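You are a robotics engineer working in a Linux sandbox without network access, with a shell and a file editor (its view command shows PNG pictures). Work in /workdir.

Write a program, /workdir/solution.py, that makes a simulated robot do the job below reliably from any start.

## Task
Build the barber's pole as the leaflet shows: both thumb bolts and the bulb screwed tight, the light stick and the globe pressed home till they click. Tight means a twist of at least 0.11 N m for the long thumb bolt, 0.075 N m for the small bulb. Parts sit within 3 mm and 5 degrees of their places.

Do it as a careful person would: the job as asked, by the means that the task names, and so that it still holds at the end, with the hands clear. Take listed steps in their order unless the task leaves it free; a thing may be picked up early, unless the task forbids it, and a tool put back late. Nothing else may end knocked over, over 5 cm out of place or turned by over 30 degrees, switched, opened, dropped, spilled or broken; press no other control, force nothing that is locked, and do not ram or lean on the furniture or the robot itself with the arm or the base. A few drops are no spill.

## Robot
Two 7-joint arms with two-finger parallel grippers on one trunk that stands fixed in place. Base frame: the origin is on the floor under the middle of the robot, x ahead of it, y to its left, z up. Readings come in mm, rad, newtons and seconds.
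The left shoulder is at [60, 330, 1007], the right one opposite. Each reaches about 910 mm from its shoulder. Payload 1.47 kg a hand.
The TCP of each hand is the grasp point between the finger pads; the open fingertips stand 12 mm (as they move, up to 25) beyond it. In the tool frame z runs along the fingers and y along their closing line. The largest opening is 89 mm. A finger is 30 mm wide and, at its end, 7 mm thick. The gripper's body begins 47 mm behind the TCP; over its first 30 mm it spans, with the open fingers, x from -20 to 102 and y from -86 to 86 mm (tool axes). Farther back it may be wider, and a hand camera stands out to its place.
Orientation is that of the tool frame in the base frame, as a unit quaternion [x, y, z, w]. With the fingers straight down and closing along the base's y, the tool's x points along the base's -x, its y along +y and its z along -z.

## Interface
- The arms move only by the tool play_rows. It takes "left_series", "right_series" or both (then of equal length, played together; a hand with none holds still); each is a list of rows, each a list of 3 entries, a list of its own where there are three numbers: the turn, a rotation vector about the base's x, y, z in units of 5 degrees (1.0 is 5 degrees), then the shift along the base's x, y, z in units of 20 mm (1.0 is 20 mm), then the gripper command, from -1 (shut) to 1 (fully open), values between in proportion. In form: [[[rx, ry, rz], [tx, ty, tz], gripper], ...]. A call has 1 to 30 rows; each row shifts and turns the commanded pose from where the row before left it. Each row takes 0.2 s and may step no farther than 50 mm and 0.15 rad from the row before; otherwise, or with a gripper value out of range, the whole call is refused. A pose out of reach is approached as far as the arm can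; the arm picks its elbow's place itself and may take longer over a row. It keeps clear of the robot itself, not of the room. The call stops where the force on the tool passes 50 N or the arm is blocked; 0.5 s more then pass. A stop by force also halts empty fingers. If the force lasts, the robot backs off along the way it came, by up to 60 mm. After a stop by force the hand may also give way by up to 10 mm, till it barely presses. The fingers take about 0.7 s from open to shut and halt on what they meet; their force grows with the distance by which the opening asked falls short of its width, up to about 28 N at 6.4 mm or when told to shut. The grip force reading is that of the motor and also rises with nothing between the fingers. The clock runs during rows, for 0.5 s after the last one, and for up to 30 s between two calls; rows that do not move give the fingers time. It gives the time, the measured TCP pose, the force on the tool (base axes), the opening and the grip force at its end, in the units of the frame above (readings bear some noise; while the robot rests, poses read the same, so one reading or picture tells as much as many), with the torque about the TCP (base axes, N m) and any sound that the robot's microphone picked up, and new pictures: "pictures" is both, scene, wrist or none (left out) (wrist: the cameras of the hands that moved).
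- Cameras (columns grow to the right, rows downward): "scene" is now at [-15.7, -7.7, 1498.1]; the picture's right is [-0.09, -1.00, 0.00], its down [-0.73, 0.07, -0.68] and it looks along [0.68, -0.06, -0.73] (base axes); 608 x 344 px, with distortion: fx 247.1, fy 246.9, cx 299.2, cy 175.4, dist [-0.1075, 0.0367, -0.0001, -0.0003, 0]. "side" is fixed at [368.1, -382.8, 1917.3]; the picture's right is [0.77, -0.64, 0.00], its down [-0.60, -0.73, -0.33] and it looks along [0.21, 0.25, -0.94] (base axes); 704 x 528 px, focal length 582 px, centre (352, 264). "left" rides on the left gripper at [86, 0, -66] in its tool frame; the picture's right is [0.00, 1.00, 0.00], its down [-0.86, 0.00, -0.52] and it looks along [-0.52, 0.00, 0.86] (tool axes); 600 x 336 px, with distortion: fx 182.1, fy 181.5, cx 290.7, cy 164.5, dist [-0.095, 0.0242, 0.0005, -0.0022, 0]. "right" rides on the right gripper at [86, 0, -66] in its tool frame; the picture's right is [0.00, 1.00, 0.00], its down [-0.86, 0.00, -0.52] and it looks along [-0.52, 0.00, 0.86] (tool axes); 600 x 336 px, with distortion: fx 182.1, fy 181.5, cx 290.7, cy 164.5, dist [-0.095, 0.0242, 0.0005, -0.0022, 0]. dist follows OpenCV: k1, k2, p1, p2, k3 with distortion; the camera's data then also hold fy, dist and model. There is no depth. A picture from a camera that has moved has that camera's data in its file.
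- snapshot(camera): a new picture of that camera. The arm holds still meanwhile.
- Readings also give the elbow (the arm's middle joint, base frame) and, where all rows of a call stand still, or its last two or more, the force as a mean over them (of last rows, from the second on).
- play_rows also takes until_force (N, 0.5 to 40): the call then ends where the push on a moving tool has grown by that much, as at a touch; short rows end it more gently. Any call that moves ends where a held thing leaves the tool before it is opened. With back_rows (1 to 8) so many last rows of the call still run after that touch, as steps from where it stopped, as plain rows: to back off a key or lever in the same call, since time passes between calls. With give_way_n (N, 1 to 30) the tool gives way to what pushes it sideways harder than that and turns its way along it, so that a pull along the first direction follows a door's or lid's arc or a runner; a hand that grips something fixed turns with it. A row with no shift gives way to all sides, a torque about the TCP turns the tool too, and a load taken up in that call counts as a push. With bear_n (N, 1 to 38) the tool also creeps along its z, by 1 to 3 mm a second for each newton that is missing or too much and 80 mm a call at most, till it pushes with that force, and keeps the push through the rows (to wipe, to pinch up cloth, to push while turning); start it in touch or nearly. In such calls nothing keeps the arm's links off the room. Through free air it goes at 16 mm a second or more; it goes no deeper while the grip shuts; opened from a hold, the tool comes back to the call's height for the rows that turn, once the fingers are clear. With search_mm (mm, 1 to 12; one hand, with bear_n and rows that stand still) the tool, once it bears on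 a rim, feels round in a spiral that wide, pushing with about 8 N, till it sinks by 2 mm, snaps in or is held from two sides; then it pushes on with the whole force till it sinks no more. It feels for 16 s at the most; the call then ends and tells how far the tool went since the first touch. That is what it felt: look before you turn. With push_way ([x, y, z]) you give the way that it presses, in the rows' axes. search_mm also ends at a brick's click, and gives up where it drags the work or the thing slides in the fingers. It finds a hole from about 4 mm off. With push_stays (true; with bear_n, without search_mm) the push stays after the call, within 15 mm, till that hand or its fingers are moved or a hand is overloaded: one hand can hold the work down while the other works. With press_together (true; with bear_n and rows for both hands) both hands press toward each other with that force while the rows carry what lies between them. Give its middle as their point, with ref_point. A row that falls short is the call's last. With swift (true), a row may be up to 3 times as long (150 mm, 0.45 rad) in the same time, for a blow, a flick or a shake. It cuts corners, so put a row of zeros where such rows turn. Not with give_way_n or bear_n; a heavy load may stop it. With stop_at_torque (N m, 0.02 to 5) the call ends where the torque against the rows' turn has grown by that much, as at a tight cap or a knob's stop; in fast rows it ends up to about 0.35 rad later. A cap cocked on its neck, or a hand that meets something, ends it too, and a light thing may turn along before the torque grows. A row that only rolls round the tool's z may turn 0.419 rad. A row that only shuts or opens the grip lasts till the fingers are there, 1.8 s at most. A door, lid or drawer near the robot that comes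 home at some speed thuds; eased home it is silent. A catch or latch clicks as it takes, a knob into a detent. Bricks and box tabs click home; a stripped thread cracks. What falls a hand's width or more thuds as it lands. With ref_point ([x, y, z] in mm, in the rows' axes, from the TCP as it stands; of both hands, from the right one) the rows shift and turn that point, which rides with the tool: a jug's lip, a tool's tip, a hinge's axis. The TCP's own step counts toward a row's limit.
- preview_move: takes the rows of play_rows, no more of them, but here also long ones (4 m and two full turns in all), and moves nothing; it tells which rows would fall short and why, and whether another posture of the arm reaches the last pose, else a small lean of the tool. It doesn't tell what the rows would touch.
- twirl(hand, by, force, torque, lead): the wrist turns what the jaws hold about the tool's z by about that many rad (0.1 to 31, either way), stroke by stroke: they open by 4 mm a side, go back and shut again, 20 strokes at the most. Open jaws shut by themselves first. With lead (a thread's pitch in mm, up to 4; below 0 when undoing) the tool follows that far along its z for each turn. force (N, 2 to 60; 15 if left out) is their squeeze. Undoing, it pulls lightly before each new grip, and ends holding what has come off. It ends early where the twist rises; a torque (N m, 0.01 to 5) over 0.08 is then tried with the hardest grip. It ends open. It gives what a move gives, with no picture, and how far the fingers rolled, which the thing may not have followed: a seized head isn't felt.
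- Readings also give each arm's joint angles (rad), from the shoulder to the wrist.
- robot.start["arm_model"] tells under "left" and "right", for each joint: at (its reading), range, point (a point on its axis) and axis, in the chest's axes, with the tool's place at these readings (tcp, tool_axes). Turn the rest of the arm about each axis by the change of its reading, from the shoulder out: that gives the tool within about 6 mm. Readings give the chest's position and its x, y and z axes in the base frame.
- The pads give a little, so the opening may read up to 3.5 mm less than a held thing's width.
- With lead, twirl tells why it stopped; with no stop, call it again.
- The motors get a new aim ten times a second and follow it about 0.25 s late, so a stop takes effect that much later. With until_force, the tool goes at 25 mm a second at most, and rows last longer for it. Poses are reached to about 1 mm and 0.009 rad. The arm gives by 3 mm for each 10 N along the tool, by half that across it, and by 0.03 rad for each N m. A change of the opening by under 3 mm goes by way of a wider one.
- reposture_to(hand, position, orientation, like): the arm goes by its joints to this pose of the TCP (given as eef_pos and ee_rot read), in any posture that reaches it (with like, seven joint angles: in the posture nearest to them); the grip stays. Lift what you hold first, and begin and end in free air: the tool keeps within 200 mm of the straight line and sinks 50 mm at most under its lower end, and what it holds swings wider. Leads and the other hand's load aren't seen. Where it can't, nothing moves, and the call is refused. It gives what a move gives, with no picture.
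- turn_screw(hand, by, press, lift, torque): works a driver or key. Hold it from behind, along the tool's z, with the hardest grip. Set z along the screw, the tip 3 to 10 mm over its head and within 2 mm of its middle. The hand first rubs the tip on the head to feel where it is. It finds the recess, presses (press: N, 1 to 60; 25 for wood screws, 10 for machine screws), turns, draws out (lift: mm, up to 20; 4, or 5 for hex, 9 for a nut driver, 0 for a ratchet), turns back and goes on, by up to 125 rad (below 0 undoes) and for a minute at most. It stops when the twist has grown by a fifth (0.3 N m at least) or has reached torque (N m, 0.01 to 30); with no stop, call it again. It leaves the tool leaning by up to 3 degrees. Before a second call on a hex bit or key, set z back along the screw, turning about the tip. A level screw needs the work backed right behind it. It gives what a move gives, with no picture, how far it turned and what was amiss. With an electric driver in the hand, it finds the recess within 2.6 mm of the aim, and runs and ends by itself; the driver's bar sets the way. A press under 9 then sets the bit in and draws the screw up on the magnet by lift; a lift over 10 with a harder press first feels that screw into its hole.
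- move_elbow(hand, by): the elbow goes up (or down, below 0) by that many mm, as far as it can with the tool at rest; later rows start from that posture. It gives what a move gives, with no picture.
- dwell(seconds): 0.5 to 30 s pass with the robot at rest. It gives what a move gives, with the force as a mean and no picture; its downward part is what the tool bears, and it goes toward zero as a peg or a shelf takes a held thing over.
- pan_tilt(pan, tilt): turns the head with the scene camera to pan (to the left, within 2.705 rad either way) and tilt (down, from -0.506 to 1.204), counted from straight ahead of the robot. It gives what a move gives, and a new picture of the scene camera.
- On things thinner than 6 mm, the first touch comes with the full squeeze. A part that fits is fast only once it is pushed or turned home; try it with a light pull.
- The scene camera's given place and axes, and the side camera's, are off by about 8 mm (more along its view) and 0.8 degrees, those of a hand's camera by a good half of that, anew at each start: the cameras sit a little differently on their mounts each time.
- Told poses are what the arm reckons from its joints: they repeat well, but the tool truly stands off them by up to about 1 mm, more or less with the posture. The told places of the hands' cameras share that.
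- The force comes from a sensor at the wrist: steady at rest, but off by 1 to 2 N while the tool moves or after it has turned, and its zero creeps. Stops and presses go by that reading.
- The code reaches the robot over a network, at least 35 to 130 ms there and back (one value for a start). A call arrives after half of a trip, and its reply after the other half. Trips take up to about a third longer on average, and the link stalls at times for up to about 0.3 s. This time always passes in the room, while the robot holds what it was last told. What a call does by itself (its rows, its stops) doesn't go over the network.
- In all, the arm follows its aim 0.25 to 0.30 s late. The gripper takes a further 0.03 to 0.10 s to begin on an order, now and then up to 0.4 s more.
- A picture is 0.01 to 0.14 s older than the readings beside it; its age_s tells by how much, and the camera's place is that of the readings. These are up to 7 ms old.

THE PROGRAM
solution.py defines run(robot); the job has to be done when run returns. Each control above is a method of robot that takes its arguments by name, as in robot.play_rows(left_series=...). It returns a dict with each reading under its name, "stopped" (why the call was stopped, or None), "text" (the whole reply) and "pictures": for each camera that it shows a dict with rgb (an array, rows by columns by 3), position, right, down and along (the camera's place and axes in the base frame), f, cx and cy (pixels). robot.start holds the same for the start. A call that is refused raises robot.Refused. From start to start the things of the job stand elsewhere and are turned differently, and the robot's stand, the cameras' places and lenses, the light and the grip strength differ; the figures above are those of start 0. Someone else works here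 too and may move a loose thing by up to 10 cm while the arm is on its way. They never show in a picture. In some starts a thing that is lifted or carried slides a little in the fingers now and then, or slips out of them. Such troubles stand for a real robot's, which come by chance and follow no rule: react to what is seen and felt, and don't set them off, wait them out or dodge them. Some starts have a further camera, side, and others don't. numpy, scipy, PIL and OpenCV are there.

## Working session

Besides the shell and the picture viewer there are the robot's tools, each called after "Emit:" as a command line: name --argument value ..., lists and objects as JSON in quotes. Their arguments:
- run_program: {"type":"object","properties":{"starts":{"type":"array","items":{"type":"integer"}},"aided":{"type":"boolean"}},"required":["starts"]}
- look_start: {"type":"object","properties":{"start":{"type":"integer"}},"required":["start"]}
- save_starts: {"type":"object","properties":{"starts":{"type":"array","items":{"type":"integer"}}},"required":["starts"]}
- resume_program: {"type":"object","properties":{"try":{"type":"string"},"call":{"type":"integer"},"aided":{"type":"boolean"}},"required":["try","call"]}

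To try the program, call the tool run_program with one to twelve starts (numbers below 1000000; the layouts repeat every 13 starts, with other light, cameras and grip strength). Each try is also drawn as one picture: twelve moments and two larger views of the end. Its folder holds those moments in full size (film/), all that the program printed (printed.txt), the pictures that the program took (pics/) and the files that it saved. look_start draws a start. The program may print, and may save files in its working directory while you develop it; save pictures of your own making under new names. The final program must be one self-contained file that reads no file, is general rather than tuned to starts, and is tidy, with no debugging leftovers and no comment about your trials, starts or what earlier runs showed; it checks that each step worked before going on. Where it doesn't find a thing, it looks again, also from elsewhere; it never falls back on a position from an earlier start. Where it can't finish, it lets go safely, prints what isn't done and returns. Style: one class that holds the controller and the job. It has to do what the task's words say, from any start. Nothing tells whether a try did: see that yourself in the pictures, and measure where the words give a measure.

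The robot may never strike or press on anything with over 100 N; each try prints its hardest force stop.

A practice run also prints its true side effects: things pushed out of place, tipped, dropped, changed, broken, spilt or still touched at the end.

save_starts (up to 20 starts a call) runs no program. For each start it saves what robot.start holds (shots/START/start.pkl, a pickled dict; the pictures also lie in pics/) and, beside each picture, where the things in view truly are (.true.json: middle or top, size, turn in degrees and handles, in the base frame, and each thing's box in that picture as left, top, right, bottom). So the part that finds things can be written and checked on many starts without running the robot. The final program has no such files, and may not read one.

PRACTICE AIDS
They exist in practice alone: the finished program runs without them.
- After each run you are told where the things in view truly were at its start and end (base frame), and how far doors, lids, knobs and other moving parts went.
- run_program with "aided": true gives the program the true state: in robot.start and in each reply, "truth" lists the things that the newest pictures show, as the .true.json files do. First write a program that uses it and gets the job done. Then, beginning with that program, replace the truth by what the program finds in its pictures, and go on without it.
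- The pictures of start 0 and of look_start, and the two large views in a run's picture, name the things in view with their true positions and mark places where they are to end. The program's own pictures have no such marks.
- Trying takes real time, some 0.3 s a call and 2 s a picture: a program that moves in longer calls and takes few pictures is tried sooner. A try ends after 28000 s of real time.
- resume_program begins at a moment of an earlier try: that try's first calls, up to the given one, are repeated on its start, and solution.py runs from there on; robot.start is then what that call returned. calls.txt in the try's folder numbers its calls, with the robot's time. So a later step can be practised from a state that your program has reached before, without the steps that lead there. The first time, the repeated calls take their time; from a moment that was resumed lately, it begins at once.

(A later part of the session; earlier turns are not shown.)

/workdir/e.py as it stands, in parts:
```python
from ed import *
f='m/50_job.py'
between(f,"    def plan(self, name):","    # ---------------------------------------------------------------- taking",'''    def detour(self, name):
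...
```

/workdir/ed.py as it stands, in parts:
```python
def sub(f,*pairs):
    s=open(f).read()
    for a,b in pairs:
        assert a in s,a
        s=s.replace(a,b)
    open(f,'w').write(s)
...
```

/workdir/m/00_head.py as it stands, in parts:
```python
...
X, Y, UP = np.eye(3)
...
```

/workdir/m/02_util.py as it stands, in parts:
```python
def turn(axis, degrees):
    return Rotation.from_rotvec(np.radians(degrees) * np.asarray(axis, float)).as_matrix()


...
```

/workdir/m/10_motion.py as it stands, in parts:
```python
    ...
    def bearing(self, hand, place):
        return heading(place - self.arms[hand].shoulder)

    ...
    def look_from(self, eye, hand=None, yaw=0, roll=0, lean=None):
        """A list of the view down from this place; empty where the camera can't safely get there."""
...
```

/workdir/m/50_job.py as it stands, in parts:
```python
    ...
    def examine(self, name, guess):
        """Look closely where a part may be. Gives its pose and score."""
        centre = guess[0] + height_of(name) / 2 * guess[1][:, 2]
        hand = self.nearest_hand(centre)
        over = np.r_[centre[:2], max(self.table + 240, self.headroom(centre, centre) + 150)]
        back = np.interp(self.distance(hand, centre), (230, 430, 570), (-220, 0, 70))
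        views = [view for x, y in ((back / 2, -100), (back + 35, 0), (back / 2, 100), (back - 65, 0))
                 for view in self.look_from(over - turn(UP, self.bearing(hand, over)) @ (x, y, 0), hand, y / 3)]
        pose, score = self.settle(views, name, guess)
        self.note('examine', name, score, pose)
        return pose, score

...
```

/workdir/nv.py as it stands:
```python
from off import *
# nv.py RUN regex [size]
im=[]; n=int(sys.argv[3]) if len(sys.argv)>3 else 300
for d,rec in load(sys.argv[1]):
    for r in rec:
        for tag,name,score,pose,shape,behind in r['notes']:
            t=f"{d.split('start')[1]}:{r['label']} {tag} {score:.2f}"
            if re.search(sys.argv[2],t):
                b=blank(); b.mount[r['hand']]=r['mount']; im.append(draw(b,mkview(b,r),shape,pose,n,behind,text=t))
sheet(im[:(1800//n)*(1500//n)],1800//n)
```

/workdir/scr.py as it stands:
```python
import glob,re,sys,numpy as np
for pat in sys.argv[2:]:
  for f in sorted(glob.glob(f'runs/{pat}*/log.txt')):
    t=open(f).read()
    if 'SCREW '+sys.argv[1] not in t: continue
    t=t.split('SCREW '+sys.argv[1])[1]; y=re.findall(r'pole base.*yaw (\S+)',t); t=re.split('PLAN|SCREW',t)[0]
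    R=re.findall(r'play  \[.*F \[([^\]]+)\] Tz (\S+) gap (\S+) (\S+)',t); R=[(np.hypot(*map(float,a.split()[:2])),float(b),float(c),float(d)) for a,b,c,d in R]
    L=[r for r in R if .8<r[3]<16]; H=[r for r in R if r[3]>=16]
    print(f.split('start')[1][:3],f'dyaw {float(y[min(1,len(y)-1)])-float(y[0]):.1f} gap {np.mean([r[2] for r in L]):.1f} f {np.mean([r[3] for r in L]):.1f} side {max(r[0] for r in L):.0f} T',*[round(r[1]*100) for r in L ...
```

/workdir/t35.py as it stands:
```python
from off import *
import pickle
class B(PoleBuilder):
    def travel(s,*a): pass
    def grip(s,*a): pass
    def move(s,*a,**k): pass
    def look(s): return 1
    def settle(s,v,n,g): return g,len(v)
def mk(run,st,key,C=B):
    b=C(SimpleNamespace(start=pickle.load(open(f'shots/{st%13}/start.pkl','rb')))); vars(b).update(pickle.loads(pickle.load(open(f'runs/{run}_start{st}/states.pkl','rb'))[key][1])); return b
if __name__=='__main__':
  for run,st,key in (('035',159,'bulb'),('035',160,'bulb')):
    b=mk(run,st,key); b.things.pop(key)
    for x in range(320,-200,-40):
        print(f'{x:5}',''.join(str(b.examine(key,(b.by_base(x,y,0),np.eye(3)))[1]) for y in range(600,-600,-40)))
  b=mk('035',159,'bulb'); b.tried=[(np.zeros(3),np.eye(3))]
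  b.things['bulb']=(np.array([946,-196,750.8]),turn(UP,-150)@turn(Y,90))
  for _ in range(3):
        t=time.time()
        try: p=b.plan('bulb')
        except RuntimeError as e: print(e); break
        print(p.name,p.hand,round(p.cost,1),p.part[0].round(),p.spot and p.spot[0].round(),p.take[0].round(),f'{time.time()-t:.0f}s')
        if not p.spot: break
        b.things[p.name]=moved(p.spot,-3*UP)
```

```bash
cd /workdir && cp -r m m_035 && python - <<'E'
from ed import *
sub('m/50_job.py',("""        views = [view for x, y in ((back / 2, -100), (back + 35, 0), (back / 2, 100), (back - 65, 0))
                 for view in self.look_from(over - turn(UP, self.bearing(hand, over)) @ (x, y, 0), hand, y / 3)]
""","""        views = []
        for x, y in ((back / 2, -100), (back + 35, 0), (back / 2, 100), (back - 65, 0)):
            eyes = [over - turn(UP, self.bearing(hand, over)) @ (x + nearer, y, 0) for nearer in (0, 55, 110, 165)]
            views += next(filter(None, (self.look_from(eye, hand, y / 3) for eye in eyes)), [])
"""))
E
python t35.py; grep -n 'stick' runs/035_start160/log.txt | cut -c1-200; cat ll.sh
```

```text
  320 114444444444444124433444444444
  280 134444444444444444433444444444
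  240 114444444444444444433444444444
  200 114444444444444444434444444444
  160 114444444444444444444444444444
  120 444444444444444444444444444444
   80 444444444444444444444444444444
   40 444444444444444444444444444444
    0 444444444444444444444444444444
  -40 444444444444444444444444444444
  -80 444444444444444444444444444444
 -120 444444444444444444444444444444
 -160 444444444444444444444444444444
  320 011124444444444444444444444444
  280 111244444444444444444444444444
  240 112444444444444444444444444444
  200 114444444444444444444444444444
  160 144444444444444444444444444444
  120 444444444443444444444444444444
   80 444444444434444444444444444444
   40 444444443334444444444444444444
    0 444444443344444444444444444444
  -40 444444443444444444444444444444
  -80 444444443444444444444444444444
 -120 444444444444444444444444444443
 -160 444444444444444444444444444333
bulb right 37.8 [ 946. -196.  751.] [577. 125. 754.] [-16.   0.  49.] 2s
bulb right 15.2 [577. 125. 751.] None [-17.   0.  45.] 0s
88:[86 174] PLAN stick right  lean 15 take 19 put 30 0.4s None cant 0 w14
93:[91 183] sight stick  0.65 [ 202.  -573.3  749. ] tilt [0. 0.] yaw -41.3 
97:[95 189] sight stick  0.51 [ 201.9 -572.9  749. ] tilt [0. 0.] yaw -41.3 
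99:[97 190] hold stick  0.00 [ 201.9 -572.7  749. ] tilt [-0.1  0.2] yaw -41.3 
106:[104 211] sag stick  -0.63 [ 403.8 -389.3  739.9] tilt [-0.4  0.5] yaw -70.3 
110:[108 216] hold stick  0.21 [ 486.1 -440.   825.8] tilt [0.1 0.5] yaw -74.9 
169:[164 273] walls stick  0.72 [ 537.2 -453.1  798. ] tilt [ 0.  -0.1] yaw -74.9 
175:[170 287] sag stick  0.06 [ 402.4 -389.2  740.6] tilt [ 0.3 -0.1] yaw -70.5 
179:[174 292] hold stick  0.19 [ 485.1 -438.5  825.3] tilt [ 0.1 -0.2] yaw -74.7 
238:[230 348] walls stick  0.71 [ 537.8 -454.   798.2] tilt [-0.2  0.3] yaw -74.7 
244:[236 362] sag stick  -0.07 [ 402.5 -389.3  740.5] tilt [-0.4 -0.5] yaw -69.9 
248:[240 368] hold stick  0.22 [ 484.6 -438.3  824.6] tilt [-0.2 -0.2] yaw -74.9 
307:[296 424] walls stick  0.52 [ 538.  -452.5  798. ] tilt [-0.3 -0.2] yaw -74.8 
328:[320 458] examine stick  0.63 [ 395.4 -386.1  741. ] tilt [0. 0.] yaw 8.3 
330:[320 458] PLAN stick right  lean 25 take 38 put 30 1.0s None cant 0 w14
335:[325 472] sight stick  0.55 [ 395.9 -386.5  741. ] tilt [0. 0.] yaw 8.3 
339:[329 478] sight stick  0.52 [ 396.1 -386.4  741. ] tilt [0. 0.] yaw 8.3 
341:[331 479] hold stick  0.00 [ 396.3 -386.8  741. ] tilt [ 0. -0.] yaw 8.3 
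344:[334 485] hold stick  0.39 [ 484.  -439.9  825. ] tilt [0.4 0. ] yaw -45.0 
360:[346 501] seat stick dz 1.5 0.63 [ 536.1 -452.1  785. ] tilt [-0.1  0. ] yaw -45.0 
361:[346 501] RESULT ok stick 2
#!/bin/bash
# ll.sh RUN START from to : compact log lines
awk -v a=$3 -v b=$4 '{n=substr($1,2)+0} n>=a&&n<=b' runs/$1*_start$2/log.txt | sed -E "s/ +/ /g; s/\[ /[/g; s/ \]/]/g; s/ j3 [-0-9.]+//; s/ Tz [-0-9.]+//; s/'until_force': /u/; s/'give_way_n': /g/; s/^\[([0-9]+) [0-9]+\]/\1/; s/ \. ([lr]) play/ \1/; s/\.([] ])/\1/g; s/ y-?[0-9]+ t/ t/; s/STOP the tool touched.*/STOP/" | cut -c1-${5:-150}
```

```bash
cd /workdir && bash ll.sh 035 160 96 125; python nv.py 035_start160 'stick (hold|mouth|pole)' 360
```

```text
96 r [200.4 -573.9 874] F [0.3 -0.3 0.3] gap 14.0 27.6 
97 hold stick 0.00 [201.9 -572.7 749] tilt [-0.1 0.2] yaw -41.3 
98 r [388.4 -438.8 928.3] F [0 0 0.3] gap 14.0 27.8 foot [-112.3 -94 62.8] 
99 r [484.4 -438.4 950.1] F [-0.2 0 -0.1] gap 14.0 28.0 foot [-45.5 -26 84.6] 
100 r {u10} [484.3 -438.4 950.1] F [0 -0.1 -0.2] gap 14.0 28.0 foot [-45.4 -26.4 84.6] 
102 r [400.3 -388.2 939.5] F [-0.1 -0.1 0.3] gap 14.0 28.4 foot [-140.4 -50.3 74] 
103 r {u10} [400.3 -388.2 938.2] F [0 0.2 -0.3] gap 14.0 28.1 foot [-140.4 -50.3 72.7] 
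104 r {u3} [400.9 -388.3 864.9] F [-0.2 0.1 0.6] gap 14.0 27.8 foot [-138.8 -49.7 -0.6] STOP
104 sag stick -0.63 [403.8 -389.3 739.9] tilt [-0.4 0.5] yaw -70.3 
105 r [400.6 -387.8 895.2] F [-0.2 -0.3 -0.2] gap 14.0 27.9 foot [-139.7 -49.5 30.3] 
106 r [484.4 -439.2 949.1] F [-0.3 0.1 -0.1] gap 14.0 27.7 foot [-44.1 -26 84.2] 
107 r {u10} [484 -437.7 950.2] F [0.2 -0.1 -0.3] gap 14.0 27.6 foot [-45.9 -26.7 85.3] 
108 hold stick 0.21 [486.1 -440 825.8] tilt [0.1 0.5] yaw -74.9 
108 pole base 0.63 [536.7 -452.6 740.6] tilt [0 0] yaw -45.0 
108 mouth base 0.00 [536.4 -452.9 740.6] tilt [0 0] yaw -45.1 
109 r {u5} [533.6 -452 947.9] F [-0.2 -0.3 -0.1] gap 14.0 27.9 foot [-0.4 -0.8 83] 
110 r {u3} [534.2 -451.2 942.2] F [-0.1 0.2 -0.2] gap 14.0 28.0 foot [-0.6 0.2 77.3] 
111 r {u3} [533.7 -452.3 936.1] F [0.4 -0.1 -0.2] gap 14.0 27.8 foot [-0.1 -0.9 71.2] 
112 r {u3} [534.4 -451.9 931.9] F [-0.1 -0.2 -0.2] gap 14.0 28.3 foot [0.1 -0.1 67] 
113 r {u3} [534.3 -452.1 922.6] F [-0.2 0.5 0.9] gap 14.0 27.7 foot [0.1 -0.3 57.7] STOP
114 r [534.7 -451.3 924.9] F [-0.1 -0.2 -0.1] gap 14.0 28.0 foot [-0.1 0.5 60] 
115 r [534.9 -452.6 925.2] F [-0.4 0.2 -0.1] gap 14.0 28.1 foot [0.9 -0.2 60.3] 
116 r {u3} [535.8 -453 922.6] F [0.3 -0.1 0.7] gap 14.0 27.9 foot [1.8 0.1 57.7] STOP
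117 r [535.2 -452.9 924.7] F [0.1 0.1 -0.2] gap 14.0 28.3 foot [1.3 -0.2 59.8] 
118 r [533.5 -451.9 925.1] F [0.9 0 0.1] gap 14.0 27.7 foot [-0.2 -0.4 60.2] 
119 r {u3} [533.7 -451.3 922.8] F [0.5 -0.4 1.1] gap 14.0 28.1 foot [-0.5 0.1 57.9] STOP
120 r [533.2 -451.5 924.8] F [1.1 -0.3 -0.3] gap 14.0 28.4 foot [-0.5 -0.6 59.9] 
121 r [534.7 -451.3 924.9] F [-0.2 -0.2 -0.1] gap 14.0 27.7 foot [-0.1 0.5 60] 
122 r {u3} [534.9 -451.2 922.5] F [-0.4 0.1 1.2] gap 14.0 28.8 foot [-0.1 0.7 57.6] STOP
123 r [534.8 -451.3 924.7] F [-0.2 0.1 -0.1] gap 14.0 28.3 foot [-0.1 0.6 59.8] 
124 r [534.1 -453.3 924.8] F [0.1 0.2 0.1] gap 14.0 27.7 foot [1 -1.2 59.9] 
125 r {u3} [534.3 -452.9 922.8] F [0.2 -0.4 0.5] gap 14.0 27.6 foot [0.9 -1.1 57.9] STOP
```

View /workdir/v/a.png

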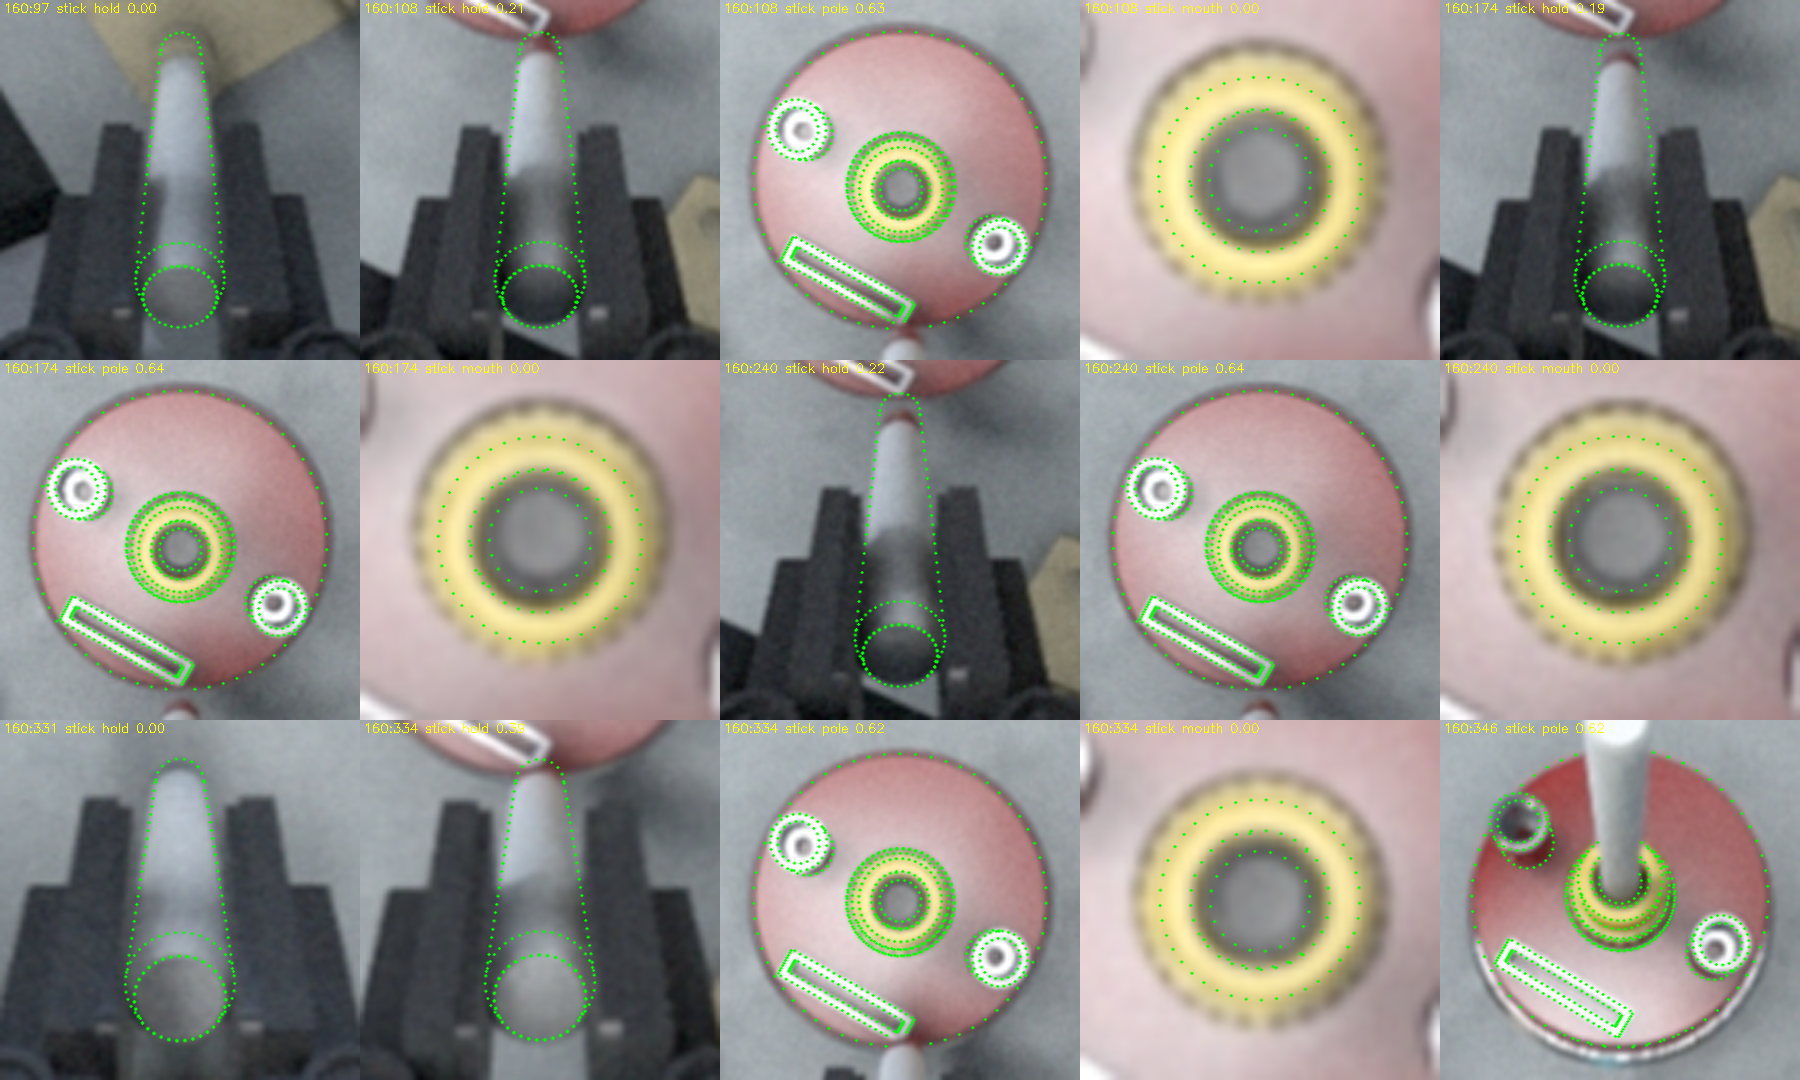

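```bash
cd /workdir && cat m/*.py dev.py > solution.py && python -c "import solution" && python scr.py bulb 035 | cut -c1-200 | head -30
```

```text
156 dyaw -0.4 gap 21.9 f 5.4 side 1 T -1 0 2 | hard 0 32
157 dyaw -0.1 gap 22.4 f 7.3 side 4 T 1 1 9 | hard -1 33
158 dyaw -1.0 gap 22.4 f 7.9 side 3 T 1 1 11 | hard 0 23
160 dyaw 0.0 gap 22.0 f 6.4 side 2 T 0 -2 2 | hard 0 19
161 dyaw 0.1 gap 22.7 f 5.9 side 5 T 0 1 -3 | hard 1 20
162 dyaw 0.1 gap 21.6 f 6.2 side 1 T 0 -1 6 | hard 2 21
163 dyaw -0.6 gap 22.3 f 7.2 side 1 T -1 -2 4 | hard 0 39
```

Emit:
run_program --starts '[159,164,165,166,167,168,169,170]'

```text
start 159: the program ran to its end; ended at 1040 s after 596 calls; force stops 0; side effects: none; picture: runs/036_start159/film.png
truly, at the start (base frame, mm): drive ring middle [573.0, 279.0, 750.0], turned -13.0 degrees; striped drum middle [569.0, -5.0, 799.0], turned 164.0 degrees; top bush middle [749.0, 462.0, 748.0], turned -93.0 degrees; clear tube middle [592.0, 167.0, 815.0], turned 81.0 degrees; brass collar middle [675.0, 323.0, 749.0], turned -176.0 degrees; hollow pillar middle [734.0, -291.0, 820.0], turned -90.0 degrees; hollow pillar middle [734.0, -343.0, 820.0], turned -90.0 degrees; pole crown middle [712.0, 172.0, 759.0], turned -25.0 degrees; name plate middle [668.0, -207.0, 766.0], turned -90.0 degrees; light stick middle [670.0, -343.0, 813.0], turned -90.0 degrees; long thumb bolt middle [734.0, -187.0, 835.0], turned -90.0 degrees; long thumb bolt middle [734.0, -239.0, 835.0], turned -90.0 degrees; small bulb middle [867.0, -238.0, 761.0], turned -153.0 degrees; white globe middle [567.0, -163.0, 772.0], turned 97.0 degrees; pomade tin middle [132.0, -500.0, 1119.0], turned 180.0 degrees; pomade tin lid middle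 [132.0, -500.0, 1127.0], turned 180.0 degrees
truly, at the end (base frame, mm): drive ring middle [700.0, 10.0, 793.0], turned -24.0 degrees; striped drum middle [700.0, 11.0, 847.0], turned 164.0 degrees; top bush middle [700.0, 10.0, 908.0], turned -172.0 degrees; clear tube middle [700.0, 10.0, 851.0], turned 72.0 degrees; brass collar middle [700.0, 10.0, 785.0], turned 155.0 degrees; hollow pillar middle [700.0, -35.0, 855.0], turned -40.0 degrees; hollow pillar middle [701.0, 55.0, 855.0], turned -88.0 degrees; pole crown middle [700.0, 10.0, 939.0], turned -90.0 degrees; name plate middle [655.0, 10.0, 793.0], turned -91.0 degrees; light stick middle [700.0, 10.0, 847.0], turned -60.0 degrees; long thumb bolt middle [700.0, -35.0, 865.0], turned -109.0 degrees; long thumb bolt middle [700.0, 55.0, 865.0], turned -86.0 degrees; small bulb middle [700.0, 10.0, 966.0], turned -133.0 degrees; white globe middle [700.0, 10.0, 976.0], turned 117.0 degrees; pop screen middle [660.0, 546.0, 824.0], turned -90.0 degrees; pole parts stand middle [701.0, -265.0, 774.0], turned -90.0 degrees
end {'stick': 13}

start 164: the program ran to its end; ended at 1006 s after 571 calls; force stops 0; side effects: none; picture: runs/036_start164/film.png
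truly, at the start (base frame, mm): drive ring middle [579.0, -52.0, 750.0], turned 124.0 degrees; striped drum middle [671.0, 75.0, 799.0], turned -165.0 degrees; top bush middle [632.0, 313.0, 748.0], turned 13.0 degrees; clear tube middle [789.0, 328.0, 815.0], turned 11.0 degrees; brass collar middle [621.0, 223.0, 749.0], turned -20.0 degrees; hollow pillar middle [691.0, -316.0, 820.0], turned -90.0 degrees; hollow pillar middle [691.0, -368.0, 820.0], turned -90.0 degrees; pole crown middle [576.0, 84.0, 759.0], turned -85.0 degrees; name plate middle [625.0, -232.0, 766.0], turned -90.0 degrees; light stick middle [627.0, -368.0, 813.0], turned -90.0 degrees; long thumb bolt middle [691.0, -212.0, 835.0], turned -90.0 degrees; long thumb bolt middle [691.0, -264.0, 835.0], turned -90.0 degrees; small bulb middle [807.0, -365.0, 761.0], turned -154.0 degrees; white globe middle [548.0, -191.0, 772.0], turned 63.0 degrees; pole parts stand middle [658.0, -290.0, 774.0], turned -90.0 degrees; pole base middle [700.0, -90.0, 769.0], turned -90.0 degrees
truly, at the end (base frame, mm): drive ring middle [698.0, -91.0, 793.0], turned 113.0 degrees; striped drum middle [698.0, -90.0, 847.0], turned -177.0 degrees; top bush middle [699.0, -91.0, 908.0], turned -17.0 degrees; clear tube middle [699.0, -90.0, 851.0], turned -20.0 degrees; brass collar middle [698.0, -90.0, 785.0], turned -43.0 degrees; hollow pillar middle [697.0, -136.0, 855.0], turned -52.0 degrees; hollow pillar middle [701.0, -46.0, 855.0], turned -92.0 degrees; pole crown middle [699.0, -91.0, 939.0], turned -92.0 degrees; name plate middle [654.0, -89.0, 793.0], turned -92.0 degrees; light stick middle [699.0, -91.0, 847.0], turned -72.0 degrees; long thumb bolt middle [698.0, -136.0, 865.0], turned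 -109.0 degrees; long thumb bolt middle [700.0, -46.0, 865.0], turned -97.0 degrees; small bulb middle [699.0, -91.0, 966.0], turned -134.0 degrees; white globe middle [699.0, -91.0, 976.0], turned 81.0 degrees; pop screen middle [660.0, 446.0, 824.0], turned -90.0 degrees; square post middle [690.0, 504.0, 819.0], turned -90.0 degrees
end {}

start 165: the program ran to its end; ended at 1083 s after 583 calls; force stops 0; side effects: none; picture: runs/036_start165/film.png
truly, at the start (base frame, mm): drive ring middle [593.0, 316.0, 750.0], turned -179.0 degrees; striped drum middle [567.0, 177.0, 799.0], turned 166.0 degrees; top bush middle [578.0, 90.0, 748.0], turned 152.0 degrees; clear tube middle [540.0, 248.0, 815.0], turned -116.0 degrees; brass collar middle [694.0, 442.0, 749.0], turned 21.0 degrees; hollow pillar middle [737.0, -226.0, 820.0], turned -86.0 degrees; hollow pillar middle [741.0, -278.0, 820.0], turned -86.0 degrees; pole crown middle [717.0, 204.0, 759.0], turned -67.0 degrees; name plate middle [665.0, -147.0, 766.0], turned -86.0 degrees; light stick middle [677.0, -283.0, 813.0], turned -86.0 degrees; long thumb bolt middle [730.0, -123.0, 835.0], turned -86.0 degrees; long thumb bolt middle [734.0, -174.0, 835.0], turned -86.0 degrees; small bulb middle [876.0, -269.0, 761.0], turned 171.0 degrees; white globe middle [723.0, -442.0, 772.0], turned -6.0 degrees; pole parts stand middle [703.0, -203.0, 774.0], turned -86.0 degrees; pole base middle [700.0, 10.0, 769.0], turned -90.0 degrees
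truly, at the end (base frame, mm): drive ring middle [700.0, 9.0, 793.0], turned -120.0 degrees; striped drum middle [700.0, 9.0, 847.0], turned 145.0 degrees; top bush middle [700.0, 10.0, 908.0], turned 142.0 degrees; clear tube middle [701.0, 10.0, 851.0], turned -136.0 degrees; brass collar middle [700.0, 9.0, 785.0], turned -42.0 degrees; hollow pillar middle [700.0, -35.0, 855.0], turned -41.0 degrees; hollow pillar middle [700.0, 55.0, 855.0], turned -91.0 degrees; pole crown middle [700.0, 10.0, 939.0], turned -91.0 degrees; name plate middle [655.0, 11.0, 793.0], turned -91.0 degrees; light stick middle [700.0, 10.0, 847.0], turned -60.0 degrees; long thumb bolt middle [699.0, -35.0, 865.0], turned -110.0 degrees; long thumb bolt middle [701.0, 55.0, 865.0], turned -90.0 degrees; small bulb middle [700.0, 10.0, 966.0], turned -159.0 degrees; white globe middle [700.0, 10.0, 976.0], turned 45.0 degrees; pop screen middle [660.0, 546.0, 824.0], turned -90.0 degrees; pole parts stand middle [703.0, -203.0, 774.0], turned -86.0 degrees
end {'plate': 13}

start 166: the program ran to its end; ended at 1493 s after 860 calls; force stops 0; side effects: none; picture: runs/036_start166/film.png
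truly, at the start (base frame, mm): drive ring middle [586.0, 307.0, 750.0], turned 97.0 degrees; striped drum middle [719.0, 345.0, 799.0], turned -14.0 degrees; top bush middle [817.0, -1.0, 748.0], turned 34.0 degrees; clear tube middle [590.0, 396.0, 815.0], turned 109.0 degrees; brass collar middle [588.0, 189.0, 749.0], turned 75.0 degrees; hollow pillar middle [749.0, -257.0, 820.0], turned -119.0 degrees; hollow pillar middle [724.0, -302.0, 820.0], turned -119.0 degrees; pole crown middle [726.0, 153.0, 759.0], turned 164.0 degrees; name plate middle [731.0, -152.0, 766.0], turned -119.0 degrees; light stick middle [667.0, -272.0, 813.0], turned -119.0 degrees; long thumb bolt middle [799.0, -166.0, 835.0], turned -119.0 degrees; long thumb bolt middle [774.0, -211.0, 835.0], turned -119.0 degrees; small bulb middle [607.0, -436.0, 761.0], turned 21.0 degrees; white globe middle [589.0, -332.0, 772.0], turned -179.0 degrees; pomade tin middle [132.0, -500.0, 1119.0], turned 180.0 degrees; pomade tin lid middle [132.0, -500.0, 1127.0], turned 180.0 degrees
truly, at the end (base frame, mm): drive ring middle [699.0, 10.0, 793.0], turned 56.0 degrees; striped drum middle [699.0, 9.0, 847.0], turned -44.0 degrees; top bush middle [700.0, 9.0, 908.0], turned 27.0 degrees; clear tube middle [700.0, 10.0, 851.0], turned 76.0 degrees; brass collar middle [700.0, 9.0, 785.0], turned 53.0 degrees; hollow pillar middle [699.0, -36.0, 855.0], turned -44.0 degrees; hollow pillar middle [700.0, 55.0, 855.0], turned -120.0 degrees; pole crown middle [700.0, 9.0, 939.0], turned 89.0 degrees; name plate middle [731.0, -151.0, 766.0], turned -119.0 degrees; light stick middle [700.0, 10.0, 847.0], turned -91.0 degrees; long thumb bolt middle [700.0, -35.0, 865.0], turned -131.0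 degrees; long thumb bolt middle [700.0, 55.0, 865.0], turned -68.0 degrees; small bulb middle [1151.0, 522.0, 751.0], turned 161.0 degrees; white globe middle [589.0, -332.0, 772.0], turned -179.0 degrees; pop screen middle [660.0, 546.0, 824.0], turned -90.0 degrees; pomade tin middle [132.0, -500.0, 1119.0], turned 180.0 degrees
the bulb is not where it was
Stopped: the bulb is not to be seen. Not done: fit the bulb, fit the globe, fit the plate, tighten the bulb
end {'tube': 13, 'bulb': 33}

start 167: the program ran to its end; ended at 1040 s after 699 calls; force stops 0; side effects: bp tube on the floor; picture: runs/036_start167/film.png
truly, at the start (base frame, mm): drive ring middle [707.0, 243.0, 750.0], turned -150.0 degrees; striped drum middle [786.0, 238.0, 799.0], turned 126.0 degrees; top bush middle [625.0, 321.0, 748.0], turned -47.0 degrees; clear tube middle [678.0, 455.0, 815.0], turned -68.0 degrees; brass collar middle [540.0, 334.0, 749.0], turned 120.0 degrees; hollow pillar middle [607.0, -293.0, 820.0], turned -111.0 degrees; hollow pillar middle [589.0, -342.0, 820.0], turned -111.0 degrees; pole crown middle [591.0, 161.0, 759.0], turned 119.0 degrees; name plate middle [575.0, -191.0, 766.0], turned -111.0 degrees; light stick middle [529.0, -319.0, 813.0], turned -111.0 degrees; long thumb bolt middle [644.0, -196.0, 835.0], turned -111.0 degrees; long thumb bolt middle [626.0, -245.0, 835.0], turned -111.0 degrees; small bulb middle [853.0, -228.0, 761.0], turned -49.0 degrees; white globe middle [549.0, -60.0, 772.0], turned -154.0 degrees
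truly, at the end (base frame, mm): drive ring middle [701.0, 9.0, 793.0], turned -159.0 degrees; striped drum middle [701.0, 9.0, 847.0], turned 108.0 degrees; top bush middle [701.0, 9.0, 908.0], turned -60.0 degrees; clear tube middle [421.0, 25.0, 25.0], turned -77.0 degrees; brass collar middle [540.0, 334.0, 749.0], turned 120.0 degrees; hollow pillar middle [607.0, -293.0, 820.0], turned -111.0 degrees; hollow pillar middle [589.0, -342.0, 820.0], turned -111.0 degrees; pole crown middle [591.0, 161.0, 759.0], turned 119.0 degrees; name plate middle [575.0, -191.0, 766.0], turned -111.0 degrees; light stick middle [700.0, 10.0, 847.0], turned -79.0 degrees; long thumb bolt middle [644.0, -196.0, 835.0], turned -111.0 degrees; long thumb bolt middle [626.0, -245.0, 835.0], turned -111.0 degrees; small bulb middle [853.0, -228.0, 761.0], turned -49.0 degrees; white globe middle [549.0, -60.0, 772.0], turned -154.0 degrees; pole parts stand middle [586.0, -257.0, 774.0], turned -111.0 degrees; pop screen middle [660.0, 546.0, 824.0], turned -90.0 degrees
the tube does not go into its place
Stopped: the tube is not to be seen. Not done: fit the tube, fit the collar, fit the pillar 1, fit the pillar 2, fit the crown, fit the bolt 1, fit the bolt 2, fit the bulb, fit the globe, fit the plate, tighten the bolt 1, tighten the bolt 2, tighten the bulb
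end {'tube': 115}

start 168: the program ran to its end; ended at 1301 s after 731 calls; force stops 0; side effects: none; picture: runs/036_start168/film.png
truly, at the start (base frame, mm): drive ring middle [616.0, 284.0, 750.0], turned -88.0 degrees; striped drum middle [539.0, 42.0, 799.0], turned 72.0 degrees; top bush middle [634.0, 219.0, 748.0], turned -159.0 degrees; clear tube middle [821.0, 309.0, 815.0], turned -84.0 degrees; brass collar middle [572.0, 118.0, 749.0], turned -75.0 degrees; hollow pillar middle [710.0, -333.0, 820.0], turned -115.0 degrees; hollow pillar middle [688.0, -381.0, 820.0], turned -115.0 degrees; pole crown middle [727.0, 112.0, 759.0], turned 131.0 degrees; name plate middle [685.0, -229.0, 766.0], turned -115.0 degrees; light stick middle [630.0, -354.0, 813.0], turned -115.0 degrees; long thumb bolt middle [754.0, -239.0, 835.0], turned -115.0 degrees; long thumb bolt middle [732.0, -286.0, 835.0], turned -115.0 degrees; small bulb middle [580.0, -68.0, 761.0], turned 43.0 degrees; white globe middle [545.0, -233.0, 772.0], turned 153.0 degrees; pomade tin middle [132.0, -550.0, 1119.0], turned 180.0 degrees; pomade tin lid middle [132.0, -550.0, 1127.0], turned 180.0 degrees
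truly, at the end (base frame, mm): drive ring middle [699.0, -40.0, 793.0], turned -108.0 degrees; striped drum middle [699.0, -40.0, 847.0], turned 71.0 degrees; top bush middle [699.0, -40.0, 908.0], turned -166.0 degrees; clear tube middle [699.0, -41.0, 851.0], turned -113.0 degrees; brass collar middle [699.0, -41.0, 785.0], turned -87.0 degrees; hollow pillar middle [699.0, -85.0, 855.0], turned -50.0 degrees; hollow pillar middle [700.0, 5.0, 855.0], turned -112.0 degrees; pole crown middle [699.0, -40.0, 939.0], turned 90.0 degrees; name plate middle [653.0, -40.0, 793.0], turned -90.0 degrees; light stick middle [700.0, -40.0, 847.0], turned -90.0 degrees; long thumb bolt middle [700.0, -85.0, 865.0], turned -120.0 degrees; long thumb bolt middle [700.0, 5.0, 865.0], turned -97.0 degrees; small bulb middle [699.0, -40.0, 966.0], turned 33.0 degrees; white globe middle [699.0, -40.0, 976.0], turned -178.0 degrees; pop screen middle [660.0, 496.0, 824.0], turned -90.0 degrees; pole parts stand middle [691.0, -296.0, 774.0], turned -115.0 degrees
the plate slipped from the fingers
end {'plate': 31}

start 169: the program ran to its end; ended at 1185 s after 656 calls; force stops 0; side effects: none; picture: runs/036_start169/film.png
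truly, at the start (base frame, mm): drive ring middle [808.0, 62.0, 750.0], turned -63.0 degrees; striped drum middle [782.0, 294.0, 799.0], turned 36.0 degrees; top bush middle [585.0, 224.0, 748.0], turned 89.0 degrees; clear tube middle [571.0, 105.0, 815.0], turned 90.0 degrees; brass collar middle [579.0, 309.0, 749.0], turned 114.0 degrees; hollow pillar middle [715.0, -344.0, 820.0], turned -77.0 degrees; hollow pillar middle [727.0, -395.0, 820.0], turned -77.0 degrees; pole crown middle [573.0, -36.0, 759.0], turned -82.0 degrees; name plate middle [631.0, -278.0, 766.0], turned -77.0 degrees; light stick middle [664.0, -410.0, 813.0], turned -77.0 degrees; long thumb bolt middle [691.0, -243.0, 835.0], turned -77.0 degrees; long thumb bolt middle [703.0, -294.0, 835.0], turned -77.0 degrees; small bulb middle [589.0, -164.0, 761.0], turned -116.0 degrees; white globe middle [743.0, -527.0, 772.0], turned 67.0 degrees; pole parts stand middle [677.0, -327.0, 774.0], turned -77.0 degrees; pomade tin middle [132.0, -600.0, 1119.0], turned -180.0 degrees
truly, at the end (base frame, mm): drive ring middle [700.0, -90.0, 793.0], turned -93.0 degrees; striped drum middle [699.0, -90.0, 847.0], turned 6.0 degrees; top bush middle [700.0, -90.0, 908.0], turned 71.0 degrees; clear tube middle [700.0, -90.0, 851.0], turned 80.0 degrees; brass collar middle [699.0, -90.0, 785.0], turned 33.0 degrees; hollow pillar middle [700.0, -135.0, 855.0], turned 71.0 degrees; hollow pillar middle [700.0, -45.0, 855.0], turned -80.0 degrees; pole crown middle [700.0, -90.0, 939.0], turned -90.0 degrees; name plate middle [656.0, -89.0, 793.0], turned -90.0 degrees; light stick middle [700.0, -90.0, 847.0], turned -50.0 degrees; long thumb bolt middle [700.0, -135.0, 865.0], turned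 -85.0 degrees; long thumb bolt middle [700.0, -45.0, 865.0], turned -92.0 degrees; small bulb middle [700.0, -90.0, 966.0], turned -115.0 degrees; white globe middle [700.0, -90.0, 976.0], turned 126.0 degrees; pop screen middle [660.0, 446.0, 824.0], turned -90.0 degrees; square post middle [690.0, 504.0, 819.0], turned -90.0 degrees
the collar slipped from the fingers
end {'collar': 13, 'pillar 2': 13}

start 170: the program ran to its end; ended at 1028 s after 565 calls; force stops 0; side effects: none; picture: runs/036_start170/film.png
truly, at the start (base frame, mm): drive ring middle [660.0, 352.0, 750.0], turned 75.0 degrees; striped drum middle [915.0, 311.0, 799.0], turned -173.0 degrees; top bush middle [579.0, 66.0, 748.0], turned 120.0 degrees; clear tube middle [740.0, 280.0, 815.0], turned 66.0 degrees; brass collar middle [557.0, 202.0, 749.0], turned 122.0 degrees; hollow pillar middle [721.0, -392.0, 820.0], turned -106.0 degrees; hollow pillar middle [706.0, -442.0, 820.0], turned -106.0 degrees; pole crown middle [693.0, 168.0, 759.0], turned 161.0 degrees; name plate middle [681.0, -293.0, 766.0], turned -106.0 degrees; light stick middle [645.0, -424.0, 813.0], turned -106.0 degrees; long thumb bolt middle [750.0, -293.0, 835.0], turned -106.0 degrees; long thumb bolt middle [735.0, -342.0, 835.0], turned -106.0 degrees; small bulb middle [620.0, -183.0, 761.0], turned -99.0 degrees; white globe middle [750.0, -179.0, 772.0], turned -9.0 degrees
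truly, at the end (base frame, mm): drive ring middle [700.0, -41.0, 793.0], turned 54.0 degrees; striped drum middle [700.0, -41.0, 847.0], turned 176.0 degrees; top bush middle [700.0, -41.0, 908.0], turned 119.0 degrees; clear tube middle [700.0, -41.0, 851.0], turned 34.0 degrees; brass collar middle [699.0, -41.0, 785.0], turned 101.0 degrees; hollow pillar middle [699.0, -86.0, 855.0], turned -51.0 degrees; hollow pillar middle [701.0, 4.0, 855.0], turned -102.0 degrees; pole crown middle [700.0, -41.0, 939.0], turned 89.0 degrees; name plate middle [654.0, -40.0, 793.0], turned -91.0 degrees; light stick middle [700.0, -41.0, 847.0], turned -81.0 degrees; long thumb bolt middle [699.0, -86.0, 865.0], turned -95.0 degrees; long thumb bolt middle [700.0, 4.0, 865.0], turned -73.0 degrees; small bulb middle [700.0, -41.0, 966.0], turned -99.0 degrees; white globe middle [700.0, -41.0, 976.0], turned 0.0 degrees; pop screen middle [660.0, 496.0, 824.0], turned -90.0 degrees; pole parts stand middle [696.0, -358.0, 774.0], turned -107.0 degrees
end {}
```

```bash
cd /workdir; grep -v '^\[[0-9]* [0-9]*\]    \.' runs/036_start166/log.txt | sed -n '/PLAN bulb/,$p' | cut -c1-150 | head -36; echo; grep -v '^\[[0-9]* [0-9]*\]    \.' runs/036_start167/log.txt | sed -n '/PLAN tube/,$p' | cut -c1-150 | head -30
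```

```text
[486 892] PLAN bulb right  lean 30 take -0 put 30 0.7s None cant 0 w23
[491 905] sight bulb  0.20 [ 610.3 -422.2  740. ] tilt [0. 0.] yaw -0.1 
[508 930] examine bulb  0.05 [ 595.4 -415.4  740. ] tilt [0. 0.] yaw -4.5 
[508 930]     mid [ 595.4 -415.4  761.2] az 0 tilt 0.0
[542 975] scan rack 0.43 [ 731.6 -216.7  739.5] [0. 0. 1.] yaw -29  2nd 0.14 9.0s
[542 975] scan bulb 0.25 [ 504.1 -394.2  750.3] [ 0.8 -0.6  0. ] yaw -40  2nd 0.19 6.8s
[559 1013] examine bulb  0.33 [ 499.2 -404.8  749.8] tilt [ 55.3 -15. ] yaw -15.2 
[559 1013]     mid [ 519.7 -410.4  749.8] az -15 tilt 90.0
[559 1013] PLAN bulb right  lean 90 take 90 put 30 0.3s None cant 0 w23
[564 1036] sight bulb  0.36 [ 497.5 -403.7  749.8] tilt [ 54.7 -17.1] yaw -15.2 
[567 1040] sight bulb  0.39 [ 497.3 -403.3  749.8] tilt [ 54.6 -17.4] yaw -15.2 
[569 1041] hold bulb  0.00 [ 497.6 -403.3  749.8] tilt [ 54.6 -17.3] yaw -17.6 
[572 1045] REFUSED reposture_to it found no way there; nothing moved
[578 1057] hold bulb  0.49 [653.3 -18.7 978.4] tilt [0.2 0.1] yaw 29.9 
[578 1057] pole base  0.15 [709.3  13.5 739.5] tilt [0. 0.] yaw 6.0 
[578 1057] mouth base  0.00 [709.1  14.9 739.5] tilt [0. 0.] yaw 7.1 
[634 1114] walls bulb  -0.07 [708.2  14.8 957.9] tilt [-0.1  0.1] yaw 29.8 
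[638 1118] hold bulb  0.46 [661.5 -12.4 980.3] tilt [ 0.2 -0.2] yaw 29.8 
[638 1118] pole base  0.10 [711.9  21.7 739.5] tilt [0. 0.] yaw 2.6 
[638 1118] mouth base  0.00 [712.2  21.9 739.5] tilt [0. 0.] yaw 2.3 
[644 1127]   HEARD thud, thud
[650 1135] pole base  0.34 [703.2  11.5 739.5] tilt [0. 0.] yaw 2.3 
[650 1135] seat bulb dz 33.5 0.12 [700.9   9.5 983. ] tilt [-0.1  0.1] yaw 0.4 
[667 1154] examine bulb  0.15 [679.7  -6.1 749.8] tilt [52. 24.] yaw 24.8 
[667 1154]     mid [699.    2.8 749.8] az 25 tilt 90.0
[700 1195] scan rack 0.41 [ 731.6 -218.2  739.5] [0. 0. 1.] yaw -29  2nd 0.14 8.3s
[700 1195] scan bulb 0.11 [ 698.1 -292.2  750.3] [ 0.9 -0.3  0. ] yaw -20  2nd 0.06 6.1s
[716 1232] examine bulb  0.13 [ 711.7 -326.4  759.8] tilt [26.9 50.6] yaw 62.0 
[716 1232]     mid [ 721.6 -307.6  759.8] az 62 tilt 90.0
[716 1232] scan bulb 0.08 [938.6 170.3 739.5] [0. 0. 1.] yaw 0  2nd 0.05 0.9s
[733 1264] examine bulb  0.08 [931.7 199.8 749.8] tilt [ 17.7 -54.5] yaw -72.0 
[733 1264]     mid [938.3 179.6 749.8] az -72 tilt 90.0
[751 1285] scan rack 0.41 [ 731.6 -218.2  739.5] [0. 0. 1.] yaw -29  2nd 0.15 5.7s
[751 1285] scan bulb 0.20 [580.6 641.8 750.3] [ 0.9 -0.3  0. ] yaw -20  2nd 0.08 5.0s
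[767 1316] examine bulb  0.11 [591.8 627.7 774.1] tilt [ 31. -46.] yaw 124.0 
[767 1316]     mid [603.3 610.6 768.8] az -56 tilt 104.3

[212 370] PLAN tube left  lean 30 take 40 put -30 0.5s None cant 0 w50
[217 380] sight tube  0.48 [680.3 453.8 740. ] tilt [0. 0.] yaw 0.1 
[220 384] sight tube  0.43 [678.4 455.3 740. ] tilt [0. 0.] yaw 0.1 
[222 386] hold tube  0.00 [679.6 453.8 740. ] tilt [-0.1  0.1] yaw 0.1 
[226 398] hold tube  0.08 [645.4  40.3 936.6] tilt [-0.1  0.4] yaw -69.8 
[226 398] pole base  0.54 [699.5  10.4 739.6] tilt [0. 0.] yaw 0.5 
[226 398] mouth base  0.00 [699.2  10.2 739.6] tilt [0. 0.] yaw 0.3 
[330 514] sag tube  -16.90 [558.4  57.9 722.7] tilt [0.4 0.5] yaw -71.9 
[334 521] hold tube  0.05 [645.4  39.5 936.8] tilt [-0.1  0.2] yaw -69.8 
[334 521] pole base  0.53 [700.    9.2 739.6] tilt [0. 0.] yaw 0.3 
[334 521] mouth base  0.00 [700.5   9.1 739.6] tilt [0. 0.] yaw 0.1 
[420 607] walls tube  -0.10 [700.5  11.8 855.1] tilt [0.2 0.2] yaw -69.9 
[426 624] sag tube  -16.10 [560.   58.  723.5] tilt [0.3 0.3] yaw -71.8 
[430 631] hold tube  0.05 [646.4  39.6 935.9] tilt [ 0.6 -0.2] yaw -70.0 
[430 631] pole base  0.53 [699.6   9.3 739.6] tilt [0. 0.] yaw 0.1 
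[430 631] mouth base  0.00 [700.2   9.4 739.6] tilt [0. 0.] yaw 0.3 
[516 716] walls tube  0.06 [701.3  11.9 872.6] tilt [-0.4 -0.1] yaw -69.9 
[523 735]   HEARD thud, thud
[540 753] examine tube  0.05 [575.3  64.4 740. ] tilt [0. 0.] yaw -9.2 
[540 753]     mid [575.3  64.4 815. ] az 0 tilt 0.0
[566 784] scan rack 0.44 [ 587.6 -256.7  739.6] [0. 0. 1.] yaw -21  2nd 0.19 11.2s
[566 784] scan tube 0.07 [606.1 340.3 764.2] [0.6 0.8 0. ] yaw 51  2nd 0.05 11.0s
[566 784] scan tube 0.12 [543.6 -89.2 739.6] [0. 0. 1.] yaw 0  2nd 0.12 1.4s
[581 827] examine tube  0.13 [544.9 -77.9 739.2] tilt [8.4 0.1] yaw -8.7 
[581 827]     mid [555.8 -77.8 813.4] az 1 tilt 8.4
[599 852] scan rack 0.44 [ 587.6 -258.7  739.6] [0. 0. 1.] yaw -20  2nd 0.21 10.1s
[599 852] scan tube 0.12 [641.6 510.3 764.2] [0. 1. 0.] yaw 88  2nd 0.12 8.6s
[614 888] examine tube  0.18 [646.8 524.2 764.2] tilt [-0.5 57.3] yaw 90.5 
[614 888]     mid [646.2 599.2 764.2] az 90 tilt 90.0
[631 923] examine tube  0.09 [ 669.6 -280.8  740. ] tilt [0. 0.] yaw 7.3 
```

```bash
cd /workdir && python nv.py 036_start166 ':(578|638|650) .*(pole|hold)' 360; cp v/a.png v/b.png; grep -E 'pole base|head base' runs/036_start166/log.txt | tail -8; bash ll.sh 036 166 569 586; bash ll.sh 036 166 634 646
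```

```text
[414 745] pole base  0.44 [699.5   9.2 739.5] tilt [0. 0.] yaw -0.5 
[420 754] pole base  0.45 [699.4  11.2 739.5] tilt [0. 0.] yaw -0.2 
[420 754] head base  0.63 [699.5  11.3 739.5] tilt [0. 0.] yaw -0.1 
[458 831] pole base  0.47 [700.5   9.3 739.5] tilt [0. 0.] yaw -0.1 
[458 831] head base  0.70 [700.3  10.  739.5] tilt [0. 0.] yaw 0.0 
[578 1057] pole base  0.15 [709.3  13.5 739.5] tilt [0. 0.] yaw 6.0 
[638 1118] pole base  0.10 [711.9  21.7 739.5] tilt [0. 0.] yaw 2.6 
[650 1135] pole base  0.34 [703.2  11.5 739.5] tilt [0. 0.] yaw 2.3 
569 hold bulb 0.00 [497.6 -403.3 749.8] tilt [54.6 -17.3] yaw -17.6 
570 r [532 -413.9 825.2] F [0.1 0 -0.4] gap 21.1 28.3 foot [-202.5 -412.5 70] 
571 r [531.6 -413.8 1075.9] F [0.1 0.1 -0.7] gap 21.1 27.8 foot [-202.9 -412.4 320.7] 
572 REFUSED reposture_to it found no way there; nothing moved
572  r repo [531.6 -413.8 1075.9] F [0.1 0.1 -0.7] gap 21.1 27.8 foot [-202.9 -412.4 320.7] 
573  r repo [558.7 -316.5 1076.9] F [0.1 -0.1 -0.3] gap 21.1 27.8 foot [-168.5 -322.3 309.1] 
574  r repo [586.1 -219.8 1076.6] F [-0.1 -0.1 -0.1] gap 21.1 28.3 foot [-128.5 -229.9 300.6] 
575  r repo [613 -122.4 1076.6] F [0.1 0.1 -0.5] gap 21.1 27.4 foot [-86.9 -131 297.9] 
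576  r repo [639.7 -25.1 1077.4] F [0.1 -0.2 -0.2] gap 21.1 28.1 foot [-47.1 -26.8 301.9] 
577 r {u10} [640 -26.4 1014.4] F [0 0.1 -0.1] gap 21.1 27.8 foot [-46.8 -28.1 238.9] 
578 hold bulb 0.49 [653.3 -18.7 978.4] tilt [0.2 0.1] yaw 29.9 
578 pole base 0.15 [709.3 13.5 739.5] tilt [0 0] yaw 6.0 
578 mouth base 0.00 [709.1 14.9 739.5] tilt [0 0] yaw 7.1 
579 r {u5} [695 7.2 1012.7] F [-0.2 0 -0.2] gap 21.1 28.2 foot [-1.4 1.3 237.2] 
580 r {u3} [695.4 7.3 1007.4] F [0.1 0 0] gap 21.1 27.6 foot [-1 1.3 231.9] 
581 r {u3} [695.9 7.5 1002.8] F [0 0.4 0] gap 21.1 27.9 foot [-0.4 1.4 227.3] 
582 r {u3} [695.7 7.5 997.4] F [0 -0.1 -0.1] gap 21.1 27.7 foot [-0.6 1.4 221.9] 
583 r {u3} [695.4 7.3 994] F [0 0.1 0.4] gap 21.1 28.1 foot [-0.8 1.2 218.6] STOP
584 r [695.7 7.1 996] F [0 0 -0.1] gap 21.1 28.1 foot [-0.7 1 220.5] 
585 r [696.8 8 996.1] F [-0.1 0 -0.2] gap 21.1 28.2 foot [0.5 1.8 220.6] 
586 r {u3} [696.5 7.9 994] F [0.2 0.2 0.6] gap 21.1 27.9 foot [0.3 1.8 218.6] STOP
634 r {u3} [694.7 7.1 993.8] F [0.1 -0.1 0.4] gap 21.1 27.7 foot [-1.5 1.1 218.4] STOP
634 walls bulb -0.07 [708.2 14.8 957.9] tilt [-0.1 0.1] yaw 29.8 
635 r [694.9 7.3 1015.8] F [0 0 -0.2] gap 21.1 27.9 foot [-1.2 1.3 240.4] 
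636 r {u10} [648.1 -20.3 1016.3] F [-0.2 0 -0.2] gap 21.1 28.1 foot [-51.2 -20.2 240.9] 
638 hold bulb 0.46 [661.5 -12.4 980.3] tilt [0.2 -0.2] yaw 29.8 
638 pole base 0.10 [711.9 21.7 739.5] tilt [0 0] yaw 2.6 
638 mouth base 0.00 [712.2 21.9 739.5] tilt [0 0] yaw 2.3 
639 r {u5} [698.6 14 1012.4] F [0.1 0.1 0] gap 21.1 28.0 foot [-0.8 -0.1 236.9] 
640 r {u3} [699.3 14 1007.2] F [0 -0.1 -0.1] gap 21.1 28.0 foot [-0 -0.1 231.8] 
641 r {u3} [698.2 14.2 1003] F [0 -0.1 0] gap 21.1 27.9 foot [-1.2 0.2 227.5] 
642 r {u3} [698.5 14.2 997.4] F [0.1 0.2 -0.2] gap 21.1 27.7 foot [-0.8 0.2 222] 
643 r {u3} [698.9 14.3 980] F [-0.5 -0.1 2] gap 21.1 27.7 foot [-0.4 0.3 204.6] 
644 HEARD thud, thud
644 r [698.7 14.4 979.1] F [0.1 0.1 0] gap 26.9 0.0 
645 r [698.2 14.9 1024] F [0 0 0.3] gap 26.9 0.0 
646 r [698.4 15.2 1037.6] F [-0.1 0 -0.4] gap 26.9 0.0 
```

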